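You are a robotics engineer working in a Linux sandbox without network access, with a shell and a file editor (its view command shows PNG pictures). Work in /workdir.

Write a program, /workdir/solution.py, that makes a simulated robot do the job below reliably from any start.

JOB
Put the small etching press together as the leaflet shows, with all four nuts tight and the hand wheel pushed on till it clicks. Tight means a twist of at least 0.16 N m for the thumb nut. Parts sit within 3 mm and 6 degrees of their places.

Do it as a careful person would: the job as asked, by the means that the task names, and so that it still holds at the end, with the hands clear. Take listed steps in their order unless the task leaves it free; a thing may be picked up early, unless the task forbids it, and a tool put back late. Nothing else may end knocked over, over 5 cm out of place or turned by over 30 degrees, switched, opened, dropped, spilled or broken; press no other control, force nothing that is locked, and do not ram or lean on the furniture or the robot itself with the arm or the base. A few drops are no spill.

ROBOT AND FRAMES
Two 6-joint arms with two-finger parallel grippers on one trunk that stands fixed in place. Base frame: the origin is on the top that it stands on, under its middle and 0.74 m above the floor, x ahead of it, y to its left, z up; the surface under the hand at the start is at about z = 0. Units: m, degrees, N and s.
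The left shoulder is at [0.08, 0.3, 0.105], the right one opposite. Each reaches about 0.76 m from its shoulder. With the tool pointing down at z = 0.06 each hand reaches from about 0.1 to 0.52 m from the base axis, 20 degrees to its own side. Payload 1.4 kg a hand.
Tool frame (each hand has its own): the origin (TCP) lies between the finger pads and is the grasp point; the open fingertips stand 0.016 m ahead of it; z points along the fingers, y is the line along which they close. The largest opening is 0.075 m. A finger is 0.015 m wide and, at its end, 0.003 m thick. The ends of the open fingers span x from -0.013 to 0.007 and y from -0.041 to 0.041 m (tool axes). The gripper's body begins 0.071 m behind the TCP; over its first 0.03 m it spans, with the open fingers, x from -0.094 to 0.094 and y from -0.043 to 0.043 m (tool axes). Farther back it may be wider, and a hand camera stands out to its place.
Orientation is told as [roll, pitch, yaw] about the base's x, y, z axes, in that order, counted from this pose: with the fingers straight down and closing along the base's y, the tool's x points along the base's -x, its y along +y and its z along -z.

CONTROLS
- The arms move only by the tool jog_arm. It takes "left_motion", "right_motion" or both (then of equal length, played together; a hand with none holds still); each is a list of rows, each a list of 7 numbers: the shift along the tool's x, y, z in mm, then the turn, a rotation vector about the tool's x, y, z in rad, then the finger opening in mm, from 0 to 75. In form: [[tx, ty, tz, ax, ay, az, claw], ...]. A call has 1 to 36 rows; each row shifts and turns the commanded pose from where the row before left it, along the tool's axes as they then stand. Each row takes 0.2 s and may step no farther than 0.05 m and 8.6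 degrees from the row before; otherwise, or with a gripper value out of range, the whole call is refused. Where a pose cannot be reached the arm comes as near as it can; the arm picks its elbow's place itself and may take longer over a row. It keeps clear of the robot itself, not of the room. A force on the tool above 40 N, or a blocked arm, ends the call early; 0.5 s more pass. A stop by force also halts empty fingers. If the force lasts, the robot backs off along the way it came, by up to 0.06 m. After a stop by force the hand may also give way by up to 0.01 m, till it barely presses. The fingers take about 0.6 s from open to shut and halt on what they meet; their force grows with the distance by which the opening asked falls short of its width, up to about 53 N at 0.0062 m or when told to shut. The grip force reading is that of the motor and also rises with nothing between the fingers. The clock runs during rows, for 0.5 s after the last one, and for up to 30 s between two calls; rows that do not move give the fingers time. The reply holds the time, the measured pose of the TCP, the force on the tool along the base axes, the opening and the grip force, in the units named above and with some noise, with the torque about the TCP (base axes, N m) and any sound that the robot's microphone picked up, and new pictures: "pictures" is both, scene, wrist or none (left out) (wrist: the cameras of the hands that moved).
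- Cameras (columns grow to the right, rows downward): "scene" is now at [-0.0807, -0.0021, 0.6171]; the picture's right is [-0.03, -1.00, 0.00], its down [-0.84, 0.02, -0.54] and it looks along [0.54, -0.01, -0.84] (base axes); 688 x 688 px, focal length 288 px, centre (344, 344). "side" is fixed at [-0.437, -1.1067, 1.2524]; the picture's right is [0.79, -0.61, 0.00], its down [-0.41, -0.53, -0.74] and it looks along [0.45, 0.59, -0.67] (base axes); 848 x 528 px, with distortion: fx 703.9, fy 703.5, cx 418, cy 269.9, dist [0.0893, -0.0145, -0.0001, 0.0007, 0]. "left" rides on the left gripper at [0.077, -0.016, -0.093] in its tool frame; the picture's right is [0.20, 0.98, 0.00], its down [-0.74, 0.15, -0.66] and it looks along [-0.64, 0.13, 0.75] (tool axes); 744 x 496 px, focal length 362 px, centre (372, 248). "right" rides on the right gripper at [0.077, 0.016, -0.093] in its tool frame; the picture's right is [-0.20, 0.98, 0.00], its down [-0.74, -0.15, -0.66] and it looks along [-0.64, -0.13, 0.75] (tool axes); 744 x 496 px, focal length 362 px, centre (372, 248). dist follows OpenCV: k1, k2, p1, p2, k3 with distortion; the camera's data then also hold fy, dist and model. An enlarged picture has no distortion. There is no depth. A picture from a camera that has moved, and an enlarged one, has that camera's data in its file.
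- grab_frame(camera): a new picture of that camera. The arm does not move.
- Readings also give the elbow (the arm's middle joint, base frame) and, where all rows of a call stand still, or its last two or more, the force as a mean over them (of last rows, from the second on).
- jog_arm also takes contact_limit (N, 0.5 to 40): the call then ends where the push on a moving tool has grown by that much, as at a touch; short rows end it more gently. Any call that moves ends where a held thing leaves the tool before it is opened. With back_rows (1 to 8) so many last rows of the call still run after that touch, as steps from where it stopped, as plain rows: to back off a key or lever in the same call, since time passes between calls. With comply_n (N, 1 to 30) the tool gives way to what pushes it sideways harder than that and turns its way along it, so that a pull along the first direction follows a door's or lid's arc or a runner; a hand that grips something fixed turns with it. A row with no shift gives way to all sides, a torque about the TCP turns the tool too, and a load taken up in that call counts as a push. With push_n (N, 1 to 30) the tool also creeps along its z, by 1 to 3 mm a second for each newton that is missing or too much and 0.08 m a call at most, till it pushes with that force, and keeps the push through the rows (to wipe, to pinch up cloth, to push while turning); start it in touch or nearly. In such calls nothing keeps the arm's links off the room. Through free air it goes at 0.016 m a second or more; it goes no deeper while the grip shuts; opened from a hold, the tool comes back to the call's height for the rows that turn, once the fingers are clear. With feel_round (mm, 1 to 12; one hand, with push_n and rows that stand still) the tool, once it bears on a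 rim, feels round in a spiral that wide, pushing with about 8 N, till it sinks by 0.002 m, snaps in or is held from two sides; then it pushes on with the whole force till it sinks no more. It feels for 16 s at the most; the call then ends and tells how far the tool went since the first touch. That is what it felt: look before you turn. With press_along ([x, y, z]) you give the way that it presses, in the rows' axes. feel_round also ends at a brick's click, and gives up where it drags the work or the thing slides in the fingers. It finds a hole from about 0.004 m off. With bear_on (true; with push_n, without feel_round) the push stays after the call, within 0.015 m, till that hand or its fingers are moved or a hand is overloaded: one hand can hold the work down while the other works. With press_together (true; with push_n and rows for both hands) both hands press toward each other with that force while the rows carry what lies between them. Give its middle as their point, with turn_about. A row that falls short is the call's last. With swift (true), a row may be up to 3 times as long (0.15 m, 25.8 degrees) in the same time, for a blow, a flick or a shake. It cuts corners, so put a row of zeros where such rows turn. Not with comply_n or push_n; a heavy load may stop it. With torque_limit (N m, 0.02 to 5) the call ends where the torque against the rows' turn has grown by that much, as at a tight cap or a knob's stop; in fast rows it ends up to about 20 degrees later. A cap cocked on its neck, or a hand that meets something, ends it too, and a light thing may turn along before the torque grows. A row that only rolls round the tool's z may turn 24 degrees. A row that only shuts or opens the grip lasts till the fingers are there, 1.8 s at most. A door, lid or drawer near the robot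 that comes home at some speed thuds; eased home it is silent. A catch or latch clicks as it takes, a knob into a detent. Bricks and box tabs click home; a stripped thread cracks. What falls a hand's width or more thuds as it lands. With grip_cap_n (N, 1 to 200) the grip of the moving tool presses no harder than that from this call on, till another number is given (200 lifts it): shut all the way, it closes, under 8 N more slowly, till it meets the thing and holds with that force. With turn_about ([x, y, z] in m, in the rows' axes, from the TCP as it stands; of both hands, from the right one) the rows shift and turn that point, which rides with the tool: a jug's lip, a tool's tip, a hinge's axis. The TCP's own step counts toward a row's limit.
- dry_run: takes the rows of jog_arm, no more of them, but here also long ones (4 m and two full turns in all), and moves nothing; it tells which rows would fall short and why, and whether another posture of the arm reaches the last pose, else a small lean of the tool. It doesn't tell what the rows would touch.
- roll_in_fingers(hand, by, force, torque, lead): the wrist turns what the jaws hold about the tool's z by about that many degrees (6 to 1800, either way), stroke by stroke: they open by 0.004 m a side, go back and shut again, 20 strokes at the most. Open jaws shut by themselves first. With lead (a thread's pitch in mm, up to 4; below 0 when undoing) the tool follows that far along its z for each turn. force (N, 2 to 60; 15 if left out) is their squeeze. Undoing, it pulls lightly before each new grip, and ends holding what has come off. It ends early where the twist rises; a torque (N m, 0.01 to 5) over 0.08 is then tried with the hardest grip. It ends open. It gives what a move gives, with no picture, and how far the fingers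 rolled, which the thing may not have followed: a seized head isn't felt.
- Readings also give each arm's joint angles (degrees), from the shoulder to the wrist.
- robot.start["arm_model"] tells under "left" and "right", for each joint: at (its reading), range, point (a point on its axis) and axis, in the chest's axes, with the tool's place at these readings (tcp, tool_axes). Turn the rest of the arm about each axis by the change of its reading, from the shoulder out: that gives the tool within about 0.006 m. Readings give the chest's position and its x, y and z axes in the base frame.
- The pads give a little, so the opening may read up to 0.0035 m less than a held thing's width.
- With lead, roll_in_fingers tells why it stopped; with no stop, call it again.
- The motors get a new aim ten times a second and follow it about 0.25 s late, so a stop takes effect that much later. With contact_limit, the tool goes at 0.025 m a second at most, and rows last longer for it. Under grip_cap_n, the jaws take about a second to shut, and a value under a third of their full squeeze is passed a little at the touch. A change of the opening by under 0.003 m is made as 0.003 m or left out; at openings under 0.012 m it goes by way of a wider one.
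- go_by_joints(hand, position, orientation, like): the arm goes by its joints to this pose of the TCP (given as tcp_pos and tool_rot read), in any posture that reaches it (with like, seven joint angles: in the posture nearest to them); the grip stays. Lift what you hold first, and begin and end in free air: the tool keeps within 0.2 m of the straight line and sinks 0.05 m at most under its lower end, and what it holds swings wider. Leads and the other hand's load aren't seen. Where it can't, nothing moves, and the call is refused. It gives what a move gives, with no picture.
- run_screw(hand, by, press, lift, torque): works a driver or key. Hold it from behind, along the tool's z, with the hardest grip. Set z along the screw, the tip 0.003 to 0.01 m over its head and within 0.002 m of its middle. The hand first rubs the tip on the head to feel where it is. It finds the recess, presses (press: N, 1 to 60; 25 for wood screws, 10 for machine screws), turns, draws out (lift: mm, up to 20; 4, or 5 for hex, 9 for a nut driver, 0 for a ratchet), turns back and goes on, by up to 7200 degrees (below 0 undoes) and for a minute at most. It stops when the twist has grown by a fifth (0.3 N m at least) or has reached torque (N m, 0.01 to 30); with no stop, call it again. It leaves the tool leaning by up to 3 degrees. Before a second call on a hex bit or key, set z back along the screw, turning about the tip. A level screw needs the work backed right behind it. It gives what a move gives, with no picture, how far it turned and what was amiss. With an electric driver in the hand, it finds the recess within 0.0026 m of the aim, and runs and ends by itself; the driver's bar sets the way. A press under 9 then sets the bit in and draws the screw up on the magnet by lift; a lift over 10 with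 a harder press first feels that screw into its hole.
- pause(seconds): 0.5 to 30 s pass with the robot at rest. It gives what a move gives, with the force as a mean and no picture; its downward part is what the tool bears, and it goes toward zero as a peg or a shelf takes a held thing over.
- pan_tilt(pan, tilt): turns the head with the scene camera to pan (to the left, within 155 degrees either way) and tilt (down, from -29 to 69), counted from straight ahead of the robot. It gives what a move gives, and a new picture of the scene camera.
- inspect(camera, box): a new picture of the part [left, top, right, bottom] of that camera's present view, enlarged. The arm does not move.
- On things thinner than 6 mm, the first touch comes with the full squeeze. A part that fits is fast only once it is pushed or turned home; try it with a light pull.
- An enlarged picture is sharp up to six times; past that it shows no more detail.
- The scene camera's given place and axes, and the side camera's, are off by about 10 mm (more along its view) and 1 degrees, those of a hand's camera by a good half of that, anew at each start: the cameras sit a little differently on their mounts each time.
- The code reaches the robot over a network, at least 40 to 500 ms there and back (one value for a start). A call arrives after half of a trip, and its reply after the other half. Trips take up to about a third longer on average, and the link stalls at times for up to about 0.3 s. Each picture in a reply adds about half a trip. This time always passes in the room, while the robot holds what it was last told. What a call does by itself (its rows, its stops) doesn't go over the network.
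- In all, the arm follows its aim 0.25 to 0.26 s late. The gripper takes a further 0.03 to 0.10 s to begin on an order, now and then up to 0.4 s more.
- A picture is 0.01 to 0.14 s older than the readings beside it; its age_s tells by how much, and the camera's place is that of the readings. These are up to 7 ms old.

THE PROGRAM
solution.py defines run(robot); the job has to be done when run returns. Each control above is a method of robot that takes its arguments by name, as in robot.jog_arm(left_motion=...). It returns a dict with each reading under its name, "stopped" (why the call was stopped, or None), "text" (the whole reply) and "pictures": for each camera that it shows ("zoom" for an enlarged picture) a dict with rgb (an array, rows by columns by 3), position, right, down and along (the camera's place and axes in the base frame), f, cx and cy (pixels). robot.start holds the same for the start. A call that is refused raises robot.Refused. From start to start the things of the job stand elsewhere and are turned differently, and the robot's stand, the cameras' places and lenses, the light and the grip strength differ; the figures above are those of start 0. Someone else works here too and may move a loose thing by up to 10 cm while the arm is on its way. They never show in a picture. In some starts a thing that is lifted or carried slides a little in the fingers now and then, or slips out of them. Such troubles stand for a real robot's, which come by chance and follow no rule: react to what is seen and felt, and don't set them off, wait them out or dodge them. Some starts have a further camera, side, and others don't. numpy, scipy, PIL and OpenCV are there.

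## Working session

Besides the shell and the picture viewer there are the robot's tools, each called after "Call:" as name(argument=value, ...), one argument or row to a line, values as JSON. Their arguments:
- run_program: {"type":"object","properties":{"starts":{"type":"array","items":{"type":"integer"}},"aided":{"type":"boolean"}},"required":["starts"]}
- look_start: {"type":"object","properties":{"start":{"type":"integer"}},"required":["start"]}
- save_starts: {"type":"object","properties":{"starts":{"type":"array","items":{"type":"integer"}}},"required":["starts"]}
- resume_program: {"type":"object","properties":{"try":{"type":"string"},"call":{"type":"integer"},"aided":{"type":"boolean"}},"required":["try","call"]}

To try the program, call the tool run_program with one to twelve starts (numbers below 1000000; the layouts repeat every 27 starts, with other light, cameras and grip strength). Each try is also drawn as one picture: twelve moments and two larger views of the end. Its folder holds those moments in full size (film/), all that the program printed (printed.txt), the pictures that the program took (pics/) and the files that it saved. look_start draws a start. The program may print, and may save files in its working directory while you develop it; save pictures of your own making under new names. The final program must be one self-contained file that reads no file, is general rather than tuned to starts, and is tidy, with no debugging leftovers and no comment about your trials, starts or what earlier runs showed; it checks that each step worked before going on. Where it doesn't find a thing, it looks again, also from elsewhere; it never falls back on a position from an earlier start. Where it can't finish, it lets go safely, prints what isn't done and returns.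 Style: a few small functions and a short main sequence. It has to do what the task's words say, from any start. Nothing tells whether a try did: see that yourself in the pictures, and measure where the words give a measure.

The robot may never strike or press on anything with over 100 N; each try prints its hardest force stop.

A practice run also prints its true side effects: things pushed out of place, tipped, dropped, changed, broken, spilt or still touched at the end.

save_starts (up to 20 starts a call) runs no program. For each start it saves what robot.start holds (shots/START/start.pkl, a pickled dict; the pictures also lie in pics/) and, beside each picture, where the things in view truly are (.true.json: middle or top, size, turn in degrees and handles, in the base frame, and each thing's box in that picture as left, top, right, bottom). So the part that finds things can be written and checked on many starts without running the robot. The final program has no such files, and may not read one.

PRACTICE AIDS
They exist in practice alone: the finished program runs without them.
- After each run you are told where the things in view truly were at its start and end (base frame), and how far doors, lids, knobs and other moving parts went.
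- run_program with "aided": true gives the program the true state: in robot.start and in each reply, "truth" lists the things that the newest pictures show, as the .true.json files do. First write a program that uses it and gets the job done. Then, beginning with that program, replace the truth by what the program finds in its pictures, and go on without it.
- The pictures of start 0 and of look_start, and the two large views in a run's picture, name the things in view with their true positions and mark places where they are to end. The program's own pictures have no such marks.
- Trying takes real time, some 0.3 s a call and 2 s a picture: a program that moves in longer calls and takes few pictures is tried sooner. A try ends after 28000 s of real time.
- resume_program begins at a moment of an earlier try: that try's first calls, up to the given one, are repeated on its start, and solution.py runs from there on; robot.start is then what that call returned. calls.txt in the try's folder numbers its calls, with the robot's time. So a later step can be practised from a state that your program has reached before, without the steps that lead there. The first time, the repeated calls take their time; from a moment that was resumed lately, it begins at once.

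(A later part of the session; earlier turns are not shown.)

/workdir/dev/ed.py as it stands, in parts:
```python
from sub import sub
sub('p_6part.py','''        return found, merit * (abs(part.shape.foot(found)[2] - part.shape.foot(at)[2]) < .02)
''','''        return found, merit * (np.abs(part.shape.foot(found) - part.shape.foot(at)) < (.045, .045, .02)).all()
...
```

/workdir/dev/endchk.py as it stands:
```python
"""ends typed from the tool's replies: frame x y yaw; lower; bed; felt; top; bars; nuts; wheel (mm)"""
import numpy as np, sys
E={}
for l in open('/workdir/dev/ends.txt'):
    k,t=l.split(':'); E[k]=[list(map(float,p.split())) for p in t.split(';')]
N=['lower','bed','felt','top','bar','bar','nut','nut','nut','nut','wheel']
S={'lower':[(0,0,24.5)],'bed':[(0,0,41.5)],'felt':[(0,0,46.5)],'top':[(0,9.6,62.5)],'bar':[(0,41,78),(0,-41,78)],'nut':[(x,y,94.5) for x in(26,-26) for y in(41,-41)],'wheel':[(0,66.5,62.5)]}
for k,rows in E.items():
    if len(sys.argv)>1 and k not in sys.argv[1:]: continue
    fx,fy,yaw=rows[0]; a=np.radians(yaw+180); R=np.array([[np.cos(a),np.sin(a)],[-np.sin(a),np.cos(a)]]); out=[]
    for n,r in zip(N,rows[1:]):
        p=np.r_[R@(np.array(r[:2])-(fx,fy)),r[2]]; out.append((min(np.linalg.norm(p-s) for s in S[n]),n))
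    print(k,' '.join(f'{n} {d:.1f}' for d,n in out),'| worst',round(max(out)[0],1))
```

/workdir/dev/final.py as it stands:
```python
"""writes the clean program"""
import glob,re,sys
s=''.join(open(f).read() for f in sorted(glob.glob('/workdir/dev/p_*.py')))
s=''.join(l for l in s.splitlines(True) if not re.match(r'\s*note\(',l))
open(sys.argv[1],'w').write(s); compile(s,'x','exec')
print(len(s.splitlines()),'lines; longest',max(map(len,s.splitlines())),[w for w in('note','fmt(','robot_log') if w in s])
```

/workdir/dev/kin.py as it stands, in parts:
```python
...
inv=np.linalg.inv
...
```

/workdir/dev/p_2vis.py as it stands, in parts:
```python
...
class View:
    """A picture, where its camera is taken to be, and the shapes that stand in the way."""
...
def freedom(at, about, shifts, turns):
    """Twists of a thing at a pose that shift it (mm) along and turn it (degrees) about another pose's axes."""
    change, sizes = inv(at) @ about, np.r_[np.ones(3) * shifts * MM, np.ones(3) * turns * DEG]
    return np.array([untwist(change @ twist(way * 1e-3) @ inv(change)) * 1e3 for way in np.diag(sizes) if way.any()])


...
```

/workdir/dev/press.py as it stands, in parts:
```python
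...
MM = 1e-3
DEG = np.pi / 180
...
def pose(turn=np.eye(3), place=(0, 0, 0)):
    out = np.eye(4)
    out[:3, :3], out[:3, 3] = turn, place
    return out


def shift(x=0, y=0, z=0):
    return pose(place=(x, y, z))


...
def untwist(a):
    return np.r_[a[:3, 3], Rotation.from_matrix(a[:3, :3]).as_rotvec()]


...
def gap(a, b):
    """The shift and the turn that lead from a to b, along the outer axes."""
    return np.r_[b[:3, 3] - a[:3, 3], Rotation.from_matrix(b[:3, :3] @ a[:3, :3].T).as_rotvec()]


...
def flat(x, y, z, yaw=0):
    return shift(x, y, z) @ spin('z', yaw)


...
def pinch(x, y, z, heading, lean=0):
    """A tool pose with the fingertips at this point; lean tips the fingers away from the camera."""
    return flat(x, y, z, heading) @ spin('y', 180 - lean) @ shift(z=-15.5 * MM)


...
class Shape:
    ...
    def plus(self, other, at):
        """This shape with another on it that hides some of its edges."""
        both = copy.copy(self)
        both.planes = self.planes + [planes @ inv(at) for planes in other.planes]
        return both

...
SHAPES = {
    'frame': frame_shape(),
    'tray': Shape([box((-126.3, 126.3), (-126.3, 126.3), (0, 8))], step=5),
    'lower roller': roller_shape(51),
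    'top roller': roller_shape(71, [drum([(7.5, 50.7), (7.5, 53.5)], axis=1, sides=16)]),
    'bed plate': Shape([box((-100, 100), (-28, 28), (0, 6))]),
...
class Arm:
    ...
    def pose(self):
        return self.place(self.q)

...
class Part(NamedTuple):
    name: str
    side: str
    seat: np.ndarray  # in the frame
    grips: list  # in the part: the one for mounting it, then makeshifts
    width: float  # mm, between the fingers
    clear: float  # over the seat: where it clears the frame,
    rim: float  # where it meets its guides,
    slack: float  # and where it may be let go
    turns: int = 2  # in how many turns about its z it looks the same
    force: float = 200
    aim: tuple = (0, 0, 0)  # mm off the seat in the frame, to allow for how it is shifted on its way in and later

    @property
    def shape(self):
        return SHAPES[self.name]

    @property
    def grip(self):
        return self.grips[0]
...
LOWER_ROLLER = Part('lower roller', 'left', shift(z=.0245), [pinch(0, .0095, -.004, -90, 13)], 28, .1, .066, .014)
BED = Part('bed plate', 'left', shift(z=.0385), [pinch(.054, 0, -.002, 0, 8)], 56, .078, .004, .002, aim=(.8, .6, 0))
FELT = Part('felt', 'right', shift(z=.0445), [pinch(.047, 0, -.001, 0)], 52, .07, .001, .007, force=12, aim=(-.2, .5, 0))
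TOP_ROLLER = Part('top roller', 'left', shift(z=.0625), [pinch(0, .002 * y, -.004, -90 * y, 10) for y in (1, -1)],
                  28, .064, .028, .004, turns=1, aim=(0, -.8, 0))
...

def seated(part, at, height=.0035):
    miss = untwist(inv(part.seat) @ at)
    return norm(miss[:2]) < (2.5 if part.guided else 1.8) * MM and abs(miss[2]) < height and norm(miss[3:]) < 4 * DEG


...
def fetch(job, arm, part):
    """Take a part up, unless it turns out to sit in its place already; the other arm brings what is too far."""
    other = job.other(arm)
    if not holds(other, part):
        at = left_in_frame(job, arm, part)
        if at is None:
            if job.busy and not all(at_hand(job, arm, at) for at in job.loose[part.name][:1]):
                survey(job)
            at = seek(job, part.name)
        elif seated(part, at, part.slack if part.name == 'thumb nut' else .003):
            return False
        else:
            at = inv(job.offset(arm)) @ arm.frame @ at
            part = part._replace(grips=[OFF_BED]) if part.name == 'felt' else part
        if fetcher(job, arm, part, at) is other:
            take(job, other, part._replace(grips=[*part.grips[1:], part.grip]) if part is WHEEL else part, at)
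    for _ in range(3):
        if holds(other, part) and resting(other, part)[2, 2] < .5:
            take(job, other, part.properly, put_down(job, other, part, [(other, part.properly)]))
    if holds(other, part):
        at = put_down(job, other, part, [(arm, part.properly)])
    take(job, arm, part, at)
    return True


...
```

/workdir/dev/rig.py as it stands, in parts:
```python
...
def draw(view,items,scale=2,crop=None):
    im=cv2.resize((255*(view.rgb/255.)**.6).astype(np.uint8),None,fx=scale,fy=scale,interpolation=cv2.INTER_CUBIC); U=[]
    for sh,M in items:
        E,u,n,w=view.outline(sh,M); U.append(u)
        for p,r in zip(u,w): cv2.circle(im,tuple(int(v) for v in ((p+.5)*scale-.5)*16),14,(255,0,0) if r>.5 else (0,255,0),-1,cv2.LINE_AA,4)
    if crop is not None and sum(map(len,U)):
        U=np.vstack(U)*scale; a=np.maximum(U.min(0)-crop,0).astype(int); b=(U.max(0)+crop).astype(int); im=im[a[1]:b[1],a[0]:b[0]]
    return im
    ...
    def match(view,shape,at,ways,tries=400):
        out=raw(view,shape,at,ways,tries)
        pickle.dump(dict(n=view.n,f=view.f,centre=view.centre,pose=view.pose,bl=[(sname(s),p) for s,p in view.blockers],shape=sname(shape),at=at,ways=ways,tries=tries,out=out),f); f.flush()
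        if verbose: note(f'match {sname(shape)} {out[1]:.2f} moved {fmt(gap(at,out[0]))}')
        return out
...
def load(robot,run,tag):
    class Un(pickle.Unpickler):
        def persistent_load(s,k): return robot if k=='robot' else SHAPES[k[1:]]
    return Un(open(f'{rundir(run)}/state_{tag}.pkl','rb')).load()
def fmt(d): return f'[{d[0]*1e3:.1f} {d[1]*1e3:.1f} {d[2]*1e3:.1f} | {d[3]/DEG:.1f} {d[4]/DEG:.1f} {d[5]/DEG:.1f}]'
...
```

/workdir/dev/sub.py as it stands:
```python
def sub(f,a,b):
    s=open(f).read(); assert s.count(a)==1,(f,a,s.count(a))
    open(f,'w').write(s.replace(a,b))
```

View /workdir/runs/058_start218/film.png

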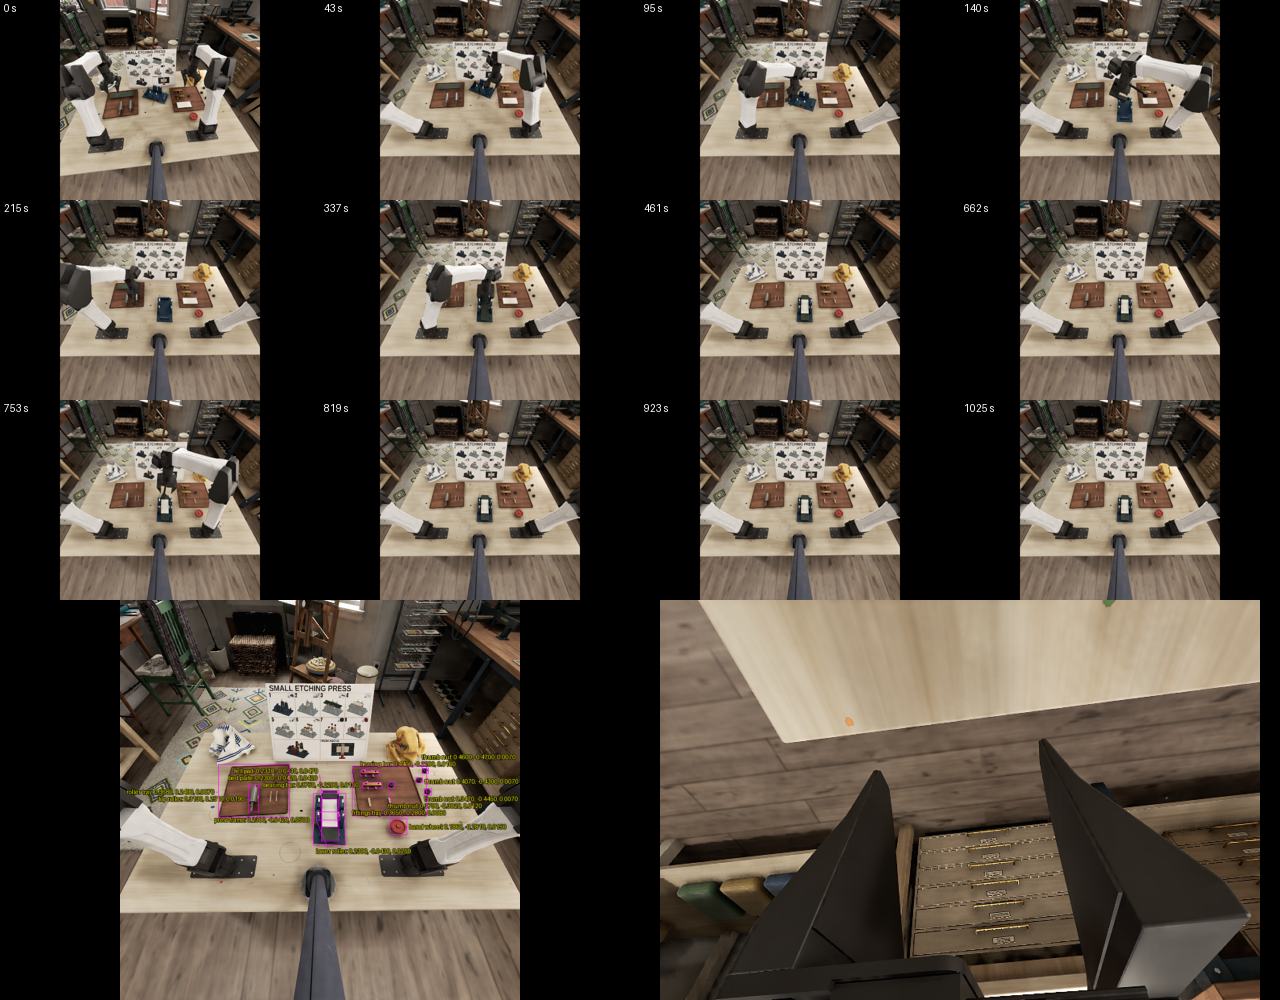

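```bash
cd /workdir/dev; cat ../keep/218/297_right.json | head -c 600; echo; cat > f218.py <<'EOF'
import sys,json; sys.path.insert(0,'/workdir/dev')
from rig import *
ims=[]
def pic(n):
    j=json.load(open(f'/workdir/keep/218/{n}.json')); j['rgb']=cv2.imread(f'/workdir/keep/218/{n}.png')[...,::-1].copy(); return j
fr0=flat(.23,-.042,0,-3)
for n in ('258_right','266_right','276_right','277_right','297_right','306_right','307_right','326_right','336_right','587_right','596_right'):
    v=View(pic(n)); tool=v.pose@inv(MOUNT) if 0 else None
    ways=np.vstack([freedom(fr0,fr0,(8,8,0),(0,0,3)),freedom(fr0,v.pose,3,1.5)])*2.5
    built=SHAPES['frame'].plus(SHAPES['lower roller'],LOWER_ROLLER.seat).plus(SHAPES['bed plate'],BED.seat)
    fr,sc=match(v,built,fr0,ways,3000); fr,sc=match(v,built,fr,ways/2.5,500)
    v.blockers.append((built,fr)); seat=fr@FELT.seat; out=[]
    for spread in (1,3):
        seen,s=match(v,FELT.shape,seat,freedom(seat,seat,(2,2,3),(1,1,2))*spread,400*spread**2); out.append(f'{fmt(gap(FELT.seat,inv(fr)@seen))} {s:.2f}')
    print(n,round(sc,2),*out)
    if n in('297_right','307_right'): v.blockers=[]; ims.append(draw(v,[(built,fr),(FELT.shape,seen)],1))
cv2.imwrite('/tmp/m.png',np.hstack(ims)[...,::-1])
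EOF
python3 f218.py
```

```text
{"position": [0.188, -0.0164, 0.2251], "right": [0.2494, 0.9657, 0.0713], "down": [0.6985, -0.2305, 0.6775], "along": [0.6708, -0.1192, -0.732], "f": 362.5, "cx": 372.0, "cy": 248.0, "age_s": 0.043}
258_right 0.83 [-0.6 0.5 -1.5 | 0.1 -0.1 -0.2] 1.00 [-0.8 0.4 -1.9 | 0.4 -0.9 -0.0] 1.00
266_right 0.7 [0.8 1.3 -0.7 | 0.2 0.0 0.7] 1.00 [0.8 1.3 -0.7 | 0.2 0.1 0.7] 1.00
276_right 0.91 [1.3 1.4 -1.4 | -0.0 -0.3 0.5] 1.00 [1.2 1.3 -1.8 | 0.1 -1.0 0.6] 1.00
277_right 0.87 [1.3 1.4 -1.4 | -0.0 -0.4 0.4] 1.00 [1.2 1.3 -2.2 | 0.1 -1.5 0.6] 1.00
297_right 0.91 [1.3 1.3 -1.2 | 0.1 -0.3 0.5] 1.00 [1.2 1.3 -1.4 | 0.3 -0.8 0.6] 1.00
306_right 0.88 [1.3 1.4 -1.4 | -0.0 -0.3 0.4] 1.00 [1.2 1.3 -2.0 | 0.1 -1.2 0.6] 1.00
307_right 0.83 [1.4 1.5 -1.5 | 0.1 -0.3 0.4] 1.00 [1.3 1.4 -2.1 | 0.4 -1.4 0.5] 1.00
326_right 0.92 [1.3 1.3 -1.2 | 0.1 -0.2 0.6] 1.00 [1.2 1.2 -1.4 | 0.3 -0.6 0.6] 1.00
336_right 0.82 [1.4 1.6 -1.4 | 0.1 -0.2 0.2] 1.00 [1.3 1.5 -1.8 | 0.3 -1.0 0.4] 1.00
587_right 0.93 [1.2 1.3 -1.3 | 0.0 -0.3 0.5] 1.00 [1.1 1.2 -1.6 | 0.1 -0.9 0.6] 1.00
596_right 0.81 [1.4 1.5 -1.4 | 0.1 -0.3 0.3] 1.00 [1.3 1.4 -2.0 | 0.4 -1.3 0.5] 1.00
```

View /tmp/m.png

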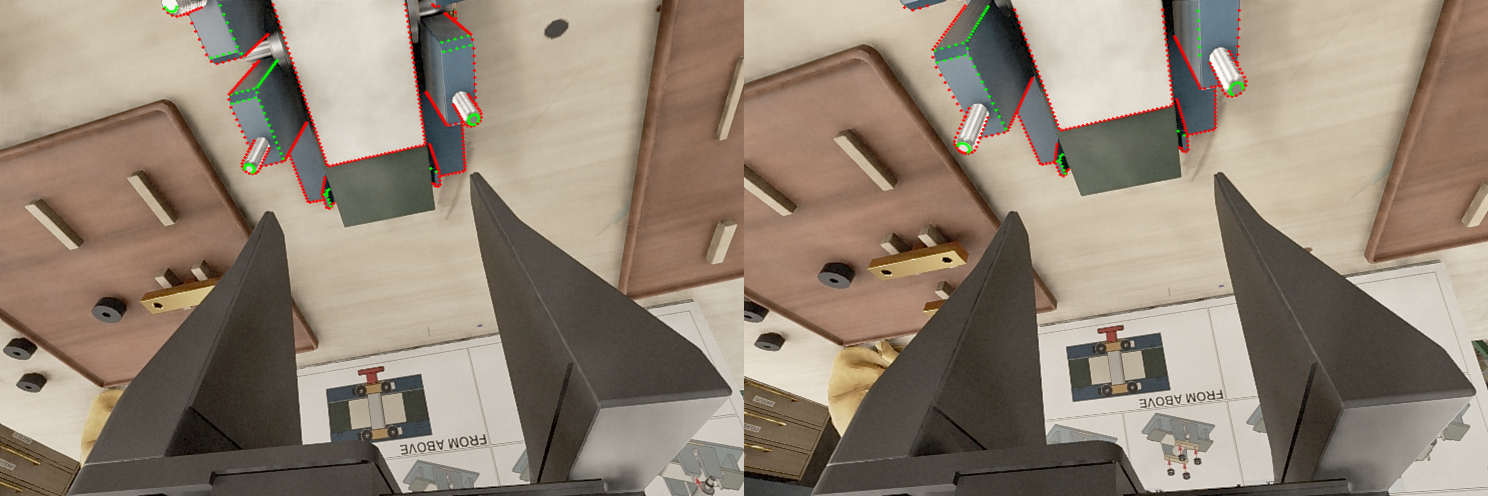

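```bash
cd /workdir; awk 'NR>1{d=$2-p; if(NR>=17&&NR<=76) printf "%s:%.1f ",$1,d} {p=$2}' runs/058_start218/calls.txt; echo; awk '$4=="pan_tilt"{printf "%s@%s ",$1,$2}' runs/058_start236/calls.txt; echo; ls runs/058_start236/pics | grep png | sort -n | awk -F_ '$1>250 && $1<800' | tr '\n' ' ' | sed 's/.png//g' | cut -c1-3000
```

```text
17:3.3 18:0.3 19:2.3 20:1.1 21:1.0 22:1.0 23:0.9 24:1.0 25:1.1 26:1.1 27:1.2 28:1.3 29:1.1 30:1.3 31:1.1 32:2.4 33:0.3 34:1.7 35:7.7 36:1.2 37:7.6 38:1.5 39:0.3 40:3.0 41:0.3 42:2.7 43:1.3 44:1.0 45:1.0 46:1.0 47:0.9 48:1.0 49:0.9 50:1.0 51:1.0 52:1.0 53:1.0 54:1.2 55:0.9 56:1.0 57:1.0 58:0.9 59:1.0 60:1.0 61:1.0 62:0.9 63:1.0 64:1.0 65:0.9 66:1.0 67:1.0 68:0.9 69:1.1 70:1.1 71:1.2 72:1.2 73:2.2 74:0.3 75:1.4 76:8.0 
9@19.6 96@169.0 289@484.9 372@649.2 407@708.8 440@768.6 475@831.9 508@889.5 544@954.5 692@1231.3 854@1645.9 1031@2078.4 1186@2464.6 1353@2871.7 1422@3014.2 
252_left 256_left 260_left 262_left 264_left 266_left 268_left 270_left 273_left 276_left 286_left 287_left 294_left 297_left 299_left 303_left 306_left 309_left 311_left 313_left 319_left 324_left 329_scene 330_zoom 331_zoom 332_zoom 338_right 341_right 343_right 349_right 375_left 378_left 380_left 384_left 388_left 390_left 392_left 394_left 396_left 398_left 400_left 402_left 408_left 413_left 417_scene 418_zoom 419_zoom 420_zoom 426_right 429_right 431_right 436_right 453_scene 454_zoom 455_zoom 456_zoom 461_right 466_right 469_right 471_right 487_scene 488_zoom 489_zoom 490_zoom 495_right 500_right 503_right 505_right 507_right 523_scene 524_zoom 525_zoom 526_zoom 532_left 537_left 540_left 557_scene 558_zoom 559_zoom 560_zoom 565_left 570_left 573_left 575_left 577_left 594_scene 595_zoom 596_zoom 597_zoom 602_right 607_right 610_right 612_right 614_right 619_right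 643_right 646_right 648_right 652_right 675_right 678_right 680_right 682_right 686_right 709_left 712_left 715_left 719_left 723_left 725_left 727_left 729_left 731_left 736_left 741_left 746_scene 747_zoom 748_zoom 749_zoom 754_right 757_right 759_right 763_right 787_left 790_left 792_left 794_left 799_left 
```

```bash
cd /workdir; mkdir -p keep/236; cp runs/058_start236/pics/{4,5,6}??_* keep/236/; python3 - <<'EOF'
import cv2,numpy as np
ims=[]
for n in '436_right 461_right 466_right 471_right 500_right 507_right 532_left 540_left 570_left 577_left 607_right 619_right'.split():
    im=cv2.resize(cv2.imread(f'/workdir/keep/236/{n}.png'),(496,331)); cv2.putText(im,n,(5,20),0,.6,(0,255,255),2); ims.append(im)
cv2.imwrite('/tmp/m.png',np.vstack([np.hstack(ims[k:k+4]) for k in (0,4,8)]))
EOF
```

```text
(no output)
```

View /tmp/m.png

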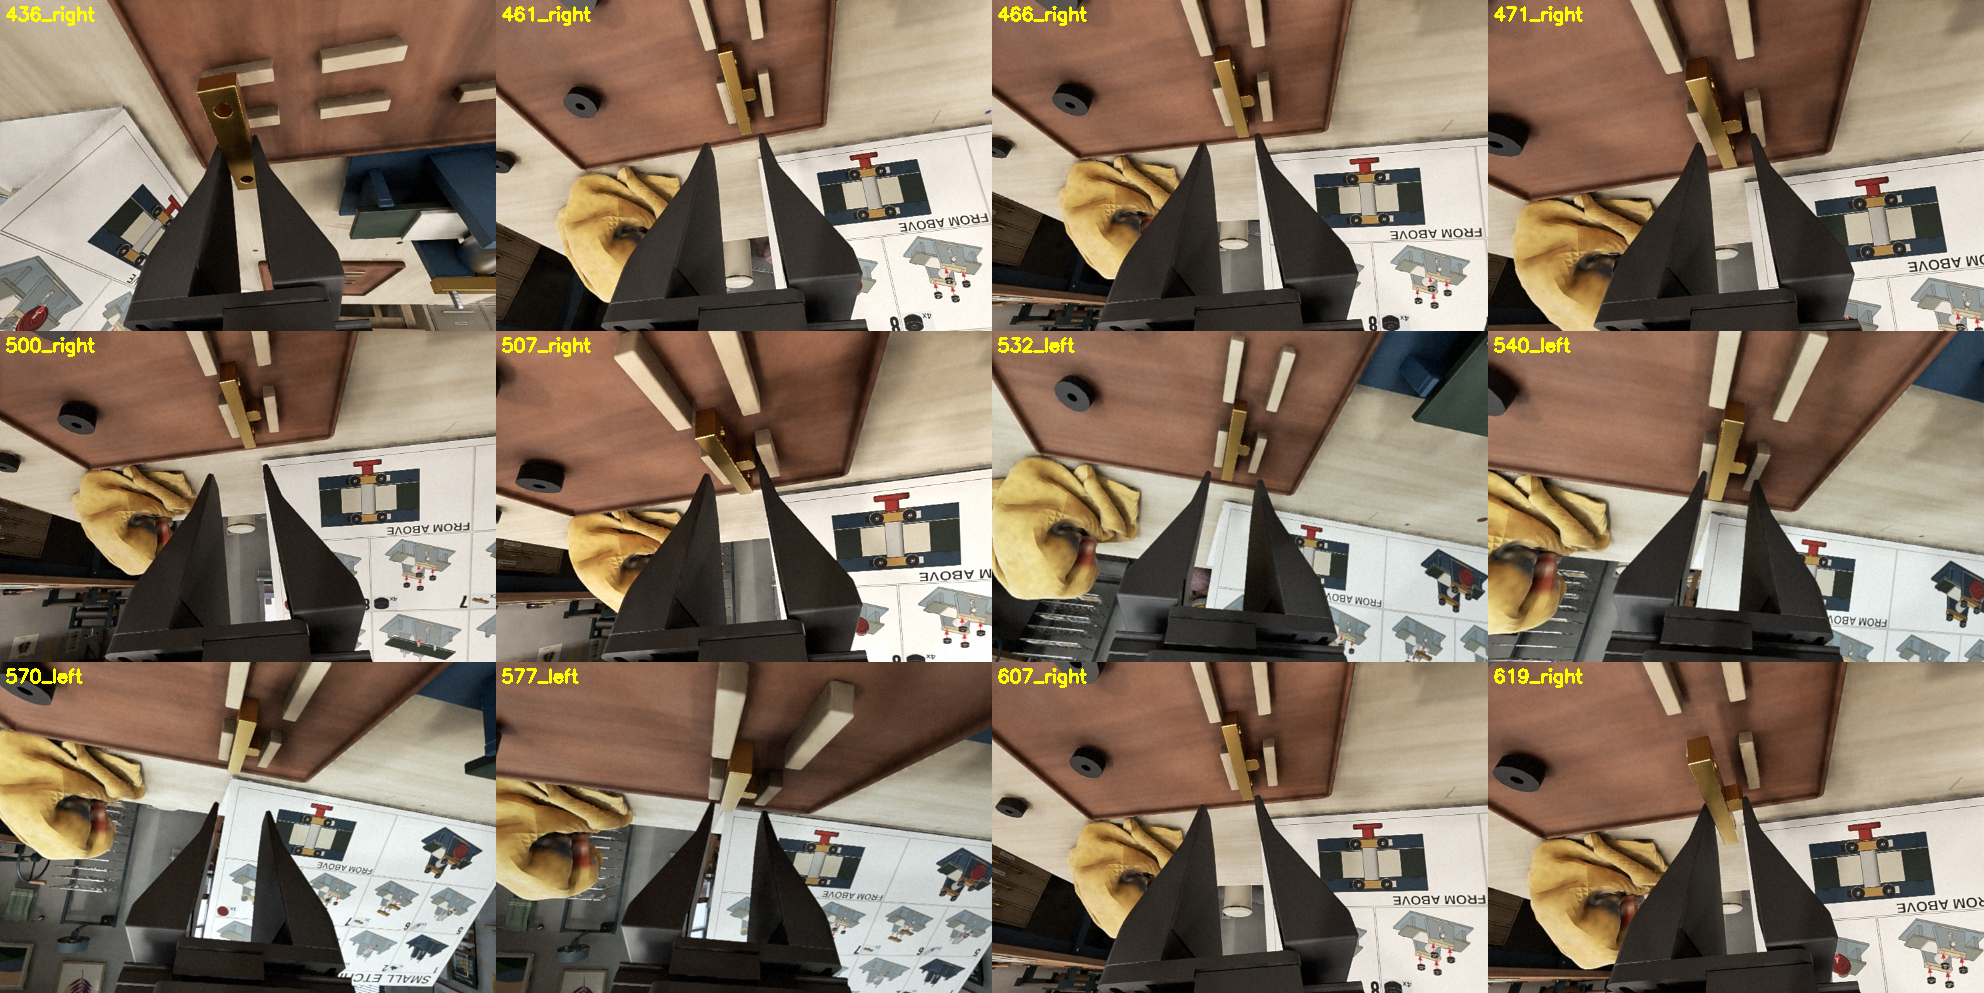

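```bash
cd /workdir/runs; for r in 056_* 052_* 047_*; do echo "$r $(grep -E 'LOW (bed|felt)|SEAT (bed|felt)|BED ' $r/notes.txt | sed -E "s/ \| [^]]*\]//g; s/ \[\] \[\]//; s/^[0-9]+ //; s/plate //; s/[()']//g; s/, [01]\.[0-9]+//g; s/ [01]\.[0-9]+$//" | tr '\n' ' ' | cut -c1-260)"; done
```

```text
056_start194 LOW bed [-0.1 0.6 -0.6 SEAT bed [-0.1 0.8 -2.1 LOW felt [0.5 0.8 3.1 BED [-0.6 0.0 SEAT felt [0.2 0.8 -0.3 BED [-0.5 -0.2 0.0 [1.4 0.6 -0.0 
056_start197 LOW bed [-0.4 0.4 -0.7 SEAT bed [-0.2 0.4 -1.9 LOW felt [0.9 1.3 2.0 LOW felt [0.1 0.9 BED [-0.5 -0.1 SEAT felt [-0.2 0.9 -0.8 BED [-0.7 0.3 0.0 [0.9 1.3 
056_start199 LOW bed [0.8 0.4 -0.7 SEAT bed [0.0 0.8 -2.0 LOW felt [-1.2 -0.2 3.5 BED [-0.9 0.7 -0.0 SEAT felt [-3.2 1.8 -0.7 LOW felt [-0.0 0.4 -0.4 BED [-1.3 0.8 SEAT felt [-0.1 0.4 -0.7 BED [-1.5 -0.1 -0.0 [0.7 -0.6 
056_start203 LOW bed [1.4 0.2 -0.2 LOW bed [-0.4 0.9 -0.7 SEAT bed [-0.4 0.5 -0.9 LOW felt [0.3 1.8 2.0 LOW felt [0.2 -0.2 2.0 BED [-1.0 0.3 -0.0 SEAT felt [-0.0 -0.1 -1.4 BED [-0.8 -0.1 0.0 [0.7 -0.4 
056_start208 LOW bed [-0.4 0.4 -0.6 SEAT bed [-0.6 0.2 -1.3 LOW felt [-0.7 -0.2 2.5 BED [-1.1 0.3 -0.0 SEAT felt [-1.2 -0.1 -1.2 BED [-1.9 0.4 0.0 [-1.4 -0.2 -0.0 
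056_start212 LOW bed [-0.8 -0.5 -0.9 SEAT bed [-1.3 -0.6 -1.0 LOW felt [-0.8 1.1 LOW felt [0.8 -0.1 BED [-1.8 -0.2 SEAT felt [0.7 0.2 -1.4 BED [-2.0 -0.3 0.0 [0.8 -0.0 -0.0 
052_start163 LOW bed [-0.8 0.7 -0.7 SEAT bed [-0.9 0.9 -1.8 LOW felt [1.4 1.9 2.4 LOW felt [0.6 0.8 2.5 BED [-1.8 0.5 -0.0 SEAT felt [0.1 1.0 -0.4 BED [-1.8 0.6 -0.0 [1.3 0.5 
052_start169 LOW bed [0.8 -0.1 -0.4 SEAT bed [0.3 0.3 -2.0 LOW felt [-0.7 -0.1 2.4 BED [-0.1 0.0 SEAT felt [-0.8 -0.1 -1.2 BED [-0.5 -0.1 -0.0 [-1.3 0.1 -0.0 
052_start173 LOW bed [0.7 0.1 -1.1 SEAT bed [0.1 0.2 -1.8 LOW felt [-1.2 0.0 LOW felt [-0.2 0.2 BED [-1.4 -0.6 SEAT felt [0.1 0.5 -1.3 BED [-1.1 -0.4 0.0 [1.0 0.8 
052_start176 LOW bed [0.8 0.9 -1.5 LOW bed [1.3 0.2 -1.5 LOW bed [1.2 0.6 -1.2 LOW bed [-0.2 0.4 -1.3 SEAT bed [-0.3 0.1 -1.8 LOW felt [0.8 1.0 -0.6 LOW felt [-1.3 -0.5 -0.5 LOW felt [-0.2 0.7 -0.5 BED [-0.9 -0.3 -0.0 SEAT felt [-0.1 0.7 -0.6 
052_start177 LOW bed [1.9 0.4 -1.0 LOW bed [2.9 0.8 -1.3 LOW bed [2.3 0.2 -1.1 LOW bed [1.5 0.3 -1.3 LOW bed [1.9 0.5 -1.3 LOW bed [1.6 0.4 -1.4 LOW bed [1.6 0.8 -1.3 LOW bed [1.6 0.8 -1.3 LOW bed [1.1 1.0 -1.3 LOW bed [0.9 1.1 -0.8 LOW bed [-1.6 1.0 -1.2 LOW bed [0.4 1.0 
052_start185 LOW bed [1.8 0.1 -1.3 LOW bed [1.7 1.0 -1.1 LOW bed [1.4 1.0 -1.2 LOW bed [0.8 0.7 -1.1 SEAT bed [0.6 0.6 -1.7 LOW felt [-0.2 0.1 2.7 BED [0.3 0.7 SEAT felt [-0.1 0.2 -1.1 BED [-0.1 0.8 0.0 [0.5 -0.3 
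047_start135 LOW bed [-0.2 0.4 -0.4 SEAT bed [-0.1 0.3 -0.9 LOW felt [1.1 1.0 LOW felt [-1.5 -0.5 2.0 LOW felt [2.2 2.3 LOW felt [0.9 2.1 LOW felt [-0.8 3.3 LOW felt [3.2 3.4 LOW felt [2.5 1.5 LOW felt [-0.1 -0.3 2.3 BED [-0.6 0.3 SEAT felt [-0.2 -0.2 -1.3 BED [-0.6 -0.5 0
047_start138 LOW bed [0.3 0.8 -0.4 SEAT bed [0.0 0.8 -1.4 LOW felt [0.9 0.9 2.8 LOW felt [1.2 0.9 2.6 LOW felt [1.1 1.3 2.9 LOW felt [-0.1 1.4 2.7 LOW felt [1.1 1.2 2.5 LOW felt [0.6 0.1 3.0 BED [-0.3 0.7 SEAT felt [0.7 0.0 -1.6 BED [-0.7 0.0 -0.0 [0.9 -0.5 
047_start150 LOW bed [1.4 0.8 -1.0 LOW bed [0.3 0.9 -1.0 SEAT bed [0.1 0.9 -1.4 LOW felt [0.2 0.3 BED [-0.3 0.6 -0.0 SEAT felt [-0.2 0.1 -0.7 BED [0.1 0.2 0.0 [1.7 -1.4 
047_start151 LOW bed [0.2 0.6 -0.4 SEAT bed [-0.2 0.9 -1.7 LOW felt [-0.7 1.3 -0.2 LOW felt [-0.3 1.5 -0.2 LOW felt [0.8 -0.4 -0.4 BED [-1.3 -0.3 SEAT felt [0.4 -1.2 -0.7 
047_start155 LOW bed [-1.4 -0.1 -0.7 LOW bed [-0.6 -0.3 -0.7 SEAT bed [-0.6 -0.2 -1.4 LOW felt [0.5 -0.2 5.0 BED [-0.9 0.5 -0.0 SEAT felt [0.5 -0.1 -1.1 BED [-0.9 0.5 0.0 [1.2 -0.6 
047_start158 LOW bed [0.7 0.5 -0.9 SEAT bed [0.2 0.6 -1.7 LOW felt [0.2 -0.2 2.4 BED [-0.3 0.6 SEAT felt [0.3 -0.1 -1.0 BED [-0.3 -0.4 0.0 [1.2 -0.5 
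```

```bash
cd /workdir/dev; cat > /tmp/e4.py <<'EOF'
from sub import sub
sub('p_6part.py','''def seated(part, at, height=.0035):
    miss = untwist(inv(part.seat) @ at)
    return norm(miss[:2]) < (2.5 if part.guided else 1.8) * MM and abs(miss[2]) < height and norm(miss[3:]) < 4 * DEG
''','''def seated(part, at, height=.0035, aside=.0018):
    """Whether a part is that near to its seat; one in guides may lie as far aside as they let it."""
    miss = untwist(inv(part.seat) @ at)
    return norm(miss[:2]) < (.0025 if part.guided else aside) and abs(miss[2]) < height and norm(miss[3:]) < 4 * DEG
''')
sub('p_9main.py','''        elif seated(part, at, part.slack if part.name == 'thumb nut' else .003):
''','''        elif seated(part, at, part.slack if part.name == 'thumb nut' else .003, .0012):  # stricter than the last look
''')
sub('p_6part.py','''BED = Part('bed plate', 'left', shift(z=.0385), [pinch(.054, 0, -.002, 0, 8)], 56, .078, .004, .002, aim=(.8, .6, 0))
FELT = Part('felt', 'right', shift(z=.0445), [pinch(.047, 0, -.001, 0)], 52, .07, .001, .007, force=12, aim=(-.2, .5, 0))
''','''BED = Part('bed plate', 'left', shift(.0005, 0, .0385), [pinch(.054, 0, -.002, 0, 8)],
           56, .078, .004, .002, aim=(.8, .6, 0))
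FELT = Part('felt', 'right', shift(-.0003, 0, .0445), [pinch(.047, 0, -.001, 0)],
            52, .07, .001, .007, force=12, aim=(-.2, .5, 0))
''')
sub('p_6part.py','''    seat: np.ndarray  # in the frame
''','''    seat: np.ndarray  # in the frame, before the later parts bear on it
''')
sub('p_6part.py','''to allow for how it is shifted on its way in and later''','''to allow for how it is shifted on its way in''')
EOF
PYTHONPATH=. python3 /tmp/e4.py && python3 build.py && python3 final.py /tmp/clean.py; python3 - <<'EOF'
import sys; sys.path.insert(0,'/workdir/dev')
from press import *
# the two views of start 218, against the seat they were measured from
F=FELT._replace(seat=shift(z=.0445))
first,last=F.seat@shift(.0011,.0012,-.0016),F.seat@shift(.0014,.0015,-.0014)
print('left alone before:',seated(F,first,.003),' now:',seated(F,first,.003,.0012),' last look:',seated(F,last))
EOF
diff old57/clean.py /tmp/clean.py; cat >> ends.txt <<'EOF'
231:270 112 -178;269 112 25;268 111 42;270 111 47;269 120 62;268 152 78;270 70 78;297 71 95;242 152 95;294 153 95;245 70 95;267 178 62
236:263 96 -179;262 96 25;262 95 42;265 95 47;263 104 62;262 137 78;263 54 78;236 136 95;288 137 95;238 54 95;290 55 95;261 161 62
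238:212 26 179;211 26 25;211 25 42;212 26 47;212 34 62;213 67 78;211 -16 78;185 -15 95;238 66 95;237 -16 95;186 67 95;212 92 62
240:201 -46 178;200 -47 25;199 -46 42;201 -46 47;201 -37 62;202 -5 78;199 -87 78;225 -88 95;173 -86 95;177 -4 95;229 -6 95;203 20 62
242:198 -37 180;199 -37 25;197 -38 42;199 -38 47;198 -29 62;198 -79 78;198 4 78;172 4 95;224 -79 95;224 3 95;172 -78 95;198 29 62
EOF
python3 endchk.py 231 236 238 240 242
```

```text
1652 lines; longest 124 ['note']
left alone before: True  now: False  last look: False
1010c1010
<     seat: np.ndarray  # in the frame
---
>     seat: np.ndarray  # in the frame, before the later parts bear on it
1018c1018
<     aim: tuple = (0, 0, 0)  # mm off the seat in the frame, to allow for how it is shifted on its way in and later
---
>     aim: tuple = (0, 0, 0)  # mm off the seat in the frame, to allow for how it is shifted on its way in
1049,1050c1049,1052
< BED = Part('bed plate', 'left', shift(z=.0385), [pinch(.054, 0, -.002, 0, 8)], 56, .078, .004, .002, aim=(.8, .6, 0))
< FELT = Part('felt', 'right', shift(z=.0445), [pinch(.047, 0, -.001, 0)], 52, .07, .001, .007, force=12, aim=(-.2, .5, 0))
---
> BED = Part('bed plate', 'left', shift(.0005, 0, .0385), [pinch(.054, 0, -.002, 0, 8)],
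>            56, .078, .004, .002, aim=(.8, .6, 0))
> FELT = Part('felt', 'right', shift(-.0003, 0, .0445), [pinch(.047, 0, -.001, 0)],
>             52, .07, .001, .007, force=12, aim=(-.2, .5, 0))
1343c1345,1346
< def seated(part, at, height=.0035):
---
> def seated(part, at, height=.0035, aside=.0018):
>     """Whether a part is that near to its seat; one in guides may lie as far aside as they let it."""
1345c1348
<     return norm(miss[:2]) < (2.5 if part.guided else 1.8) * MM and abs(miss[2]) < height and norm(miss[3:]) < 4 * DEG
---
>     return norm(miss[:2]) < (.0025 if part.guided else aside) and abs(miss[2]) < height and norm(miss[3:]) < 4 * DEG
1542c1545
<         elif seated(part, at, part.slack if part.name == 'thumb nut' else .003):
---
>         elif seated(part, at, part.slack if part.name == 'thumb nut' else .003, .0012):  # stricter than the last look
231 lower 1.1 bed 2.3 felt 1.1 top 1.8 bar 1.1 bar 1.8 nut 1.1 nut 0.8 nut 1.2 nut 0.7 wheel 1.0 | worst 2.3
236 lower 1.1 bed 1.5 felt 2.3 top 1.7 bar 0.3 bar 1.2 nut 0.8 nut 0.7 nut 0.8 nut 0.7 wheel 1.8 | worst 2.3
238 lower 1.1 bed 1.5 felt 0.5 top 1.7 bar 0.3 bar 1.0 nut 0.7 nut 1.0 nut 0.8 nut 1.0 wheel 1.4 | worst 1.7
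240 lower 1.5 bed 2.1 felt 0.5 top 0.8 bar 0.4 bar 0.6 nut 0.8 nut 0.8 nut 0.8 nut 0.8 wheel 0.8 | worst 2.1
242 lower 1.1 bed 1.5 felt 1.5 top 1.7 bar 1.0 bar 0.0 nut 0.5 nut 1.1 nut 1.1 nut 0.5 wheel 0.7 | worst 1.7
```

```bash
cd /workdir/dev; mkdir -p old59; cp p_*.py old59/; python3 final.py /workdir/solution.py; cp ../solution.py old59/clean.py
```

```text
1652 lines; longest 124 ['note']
```

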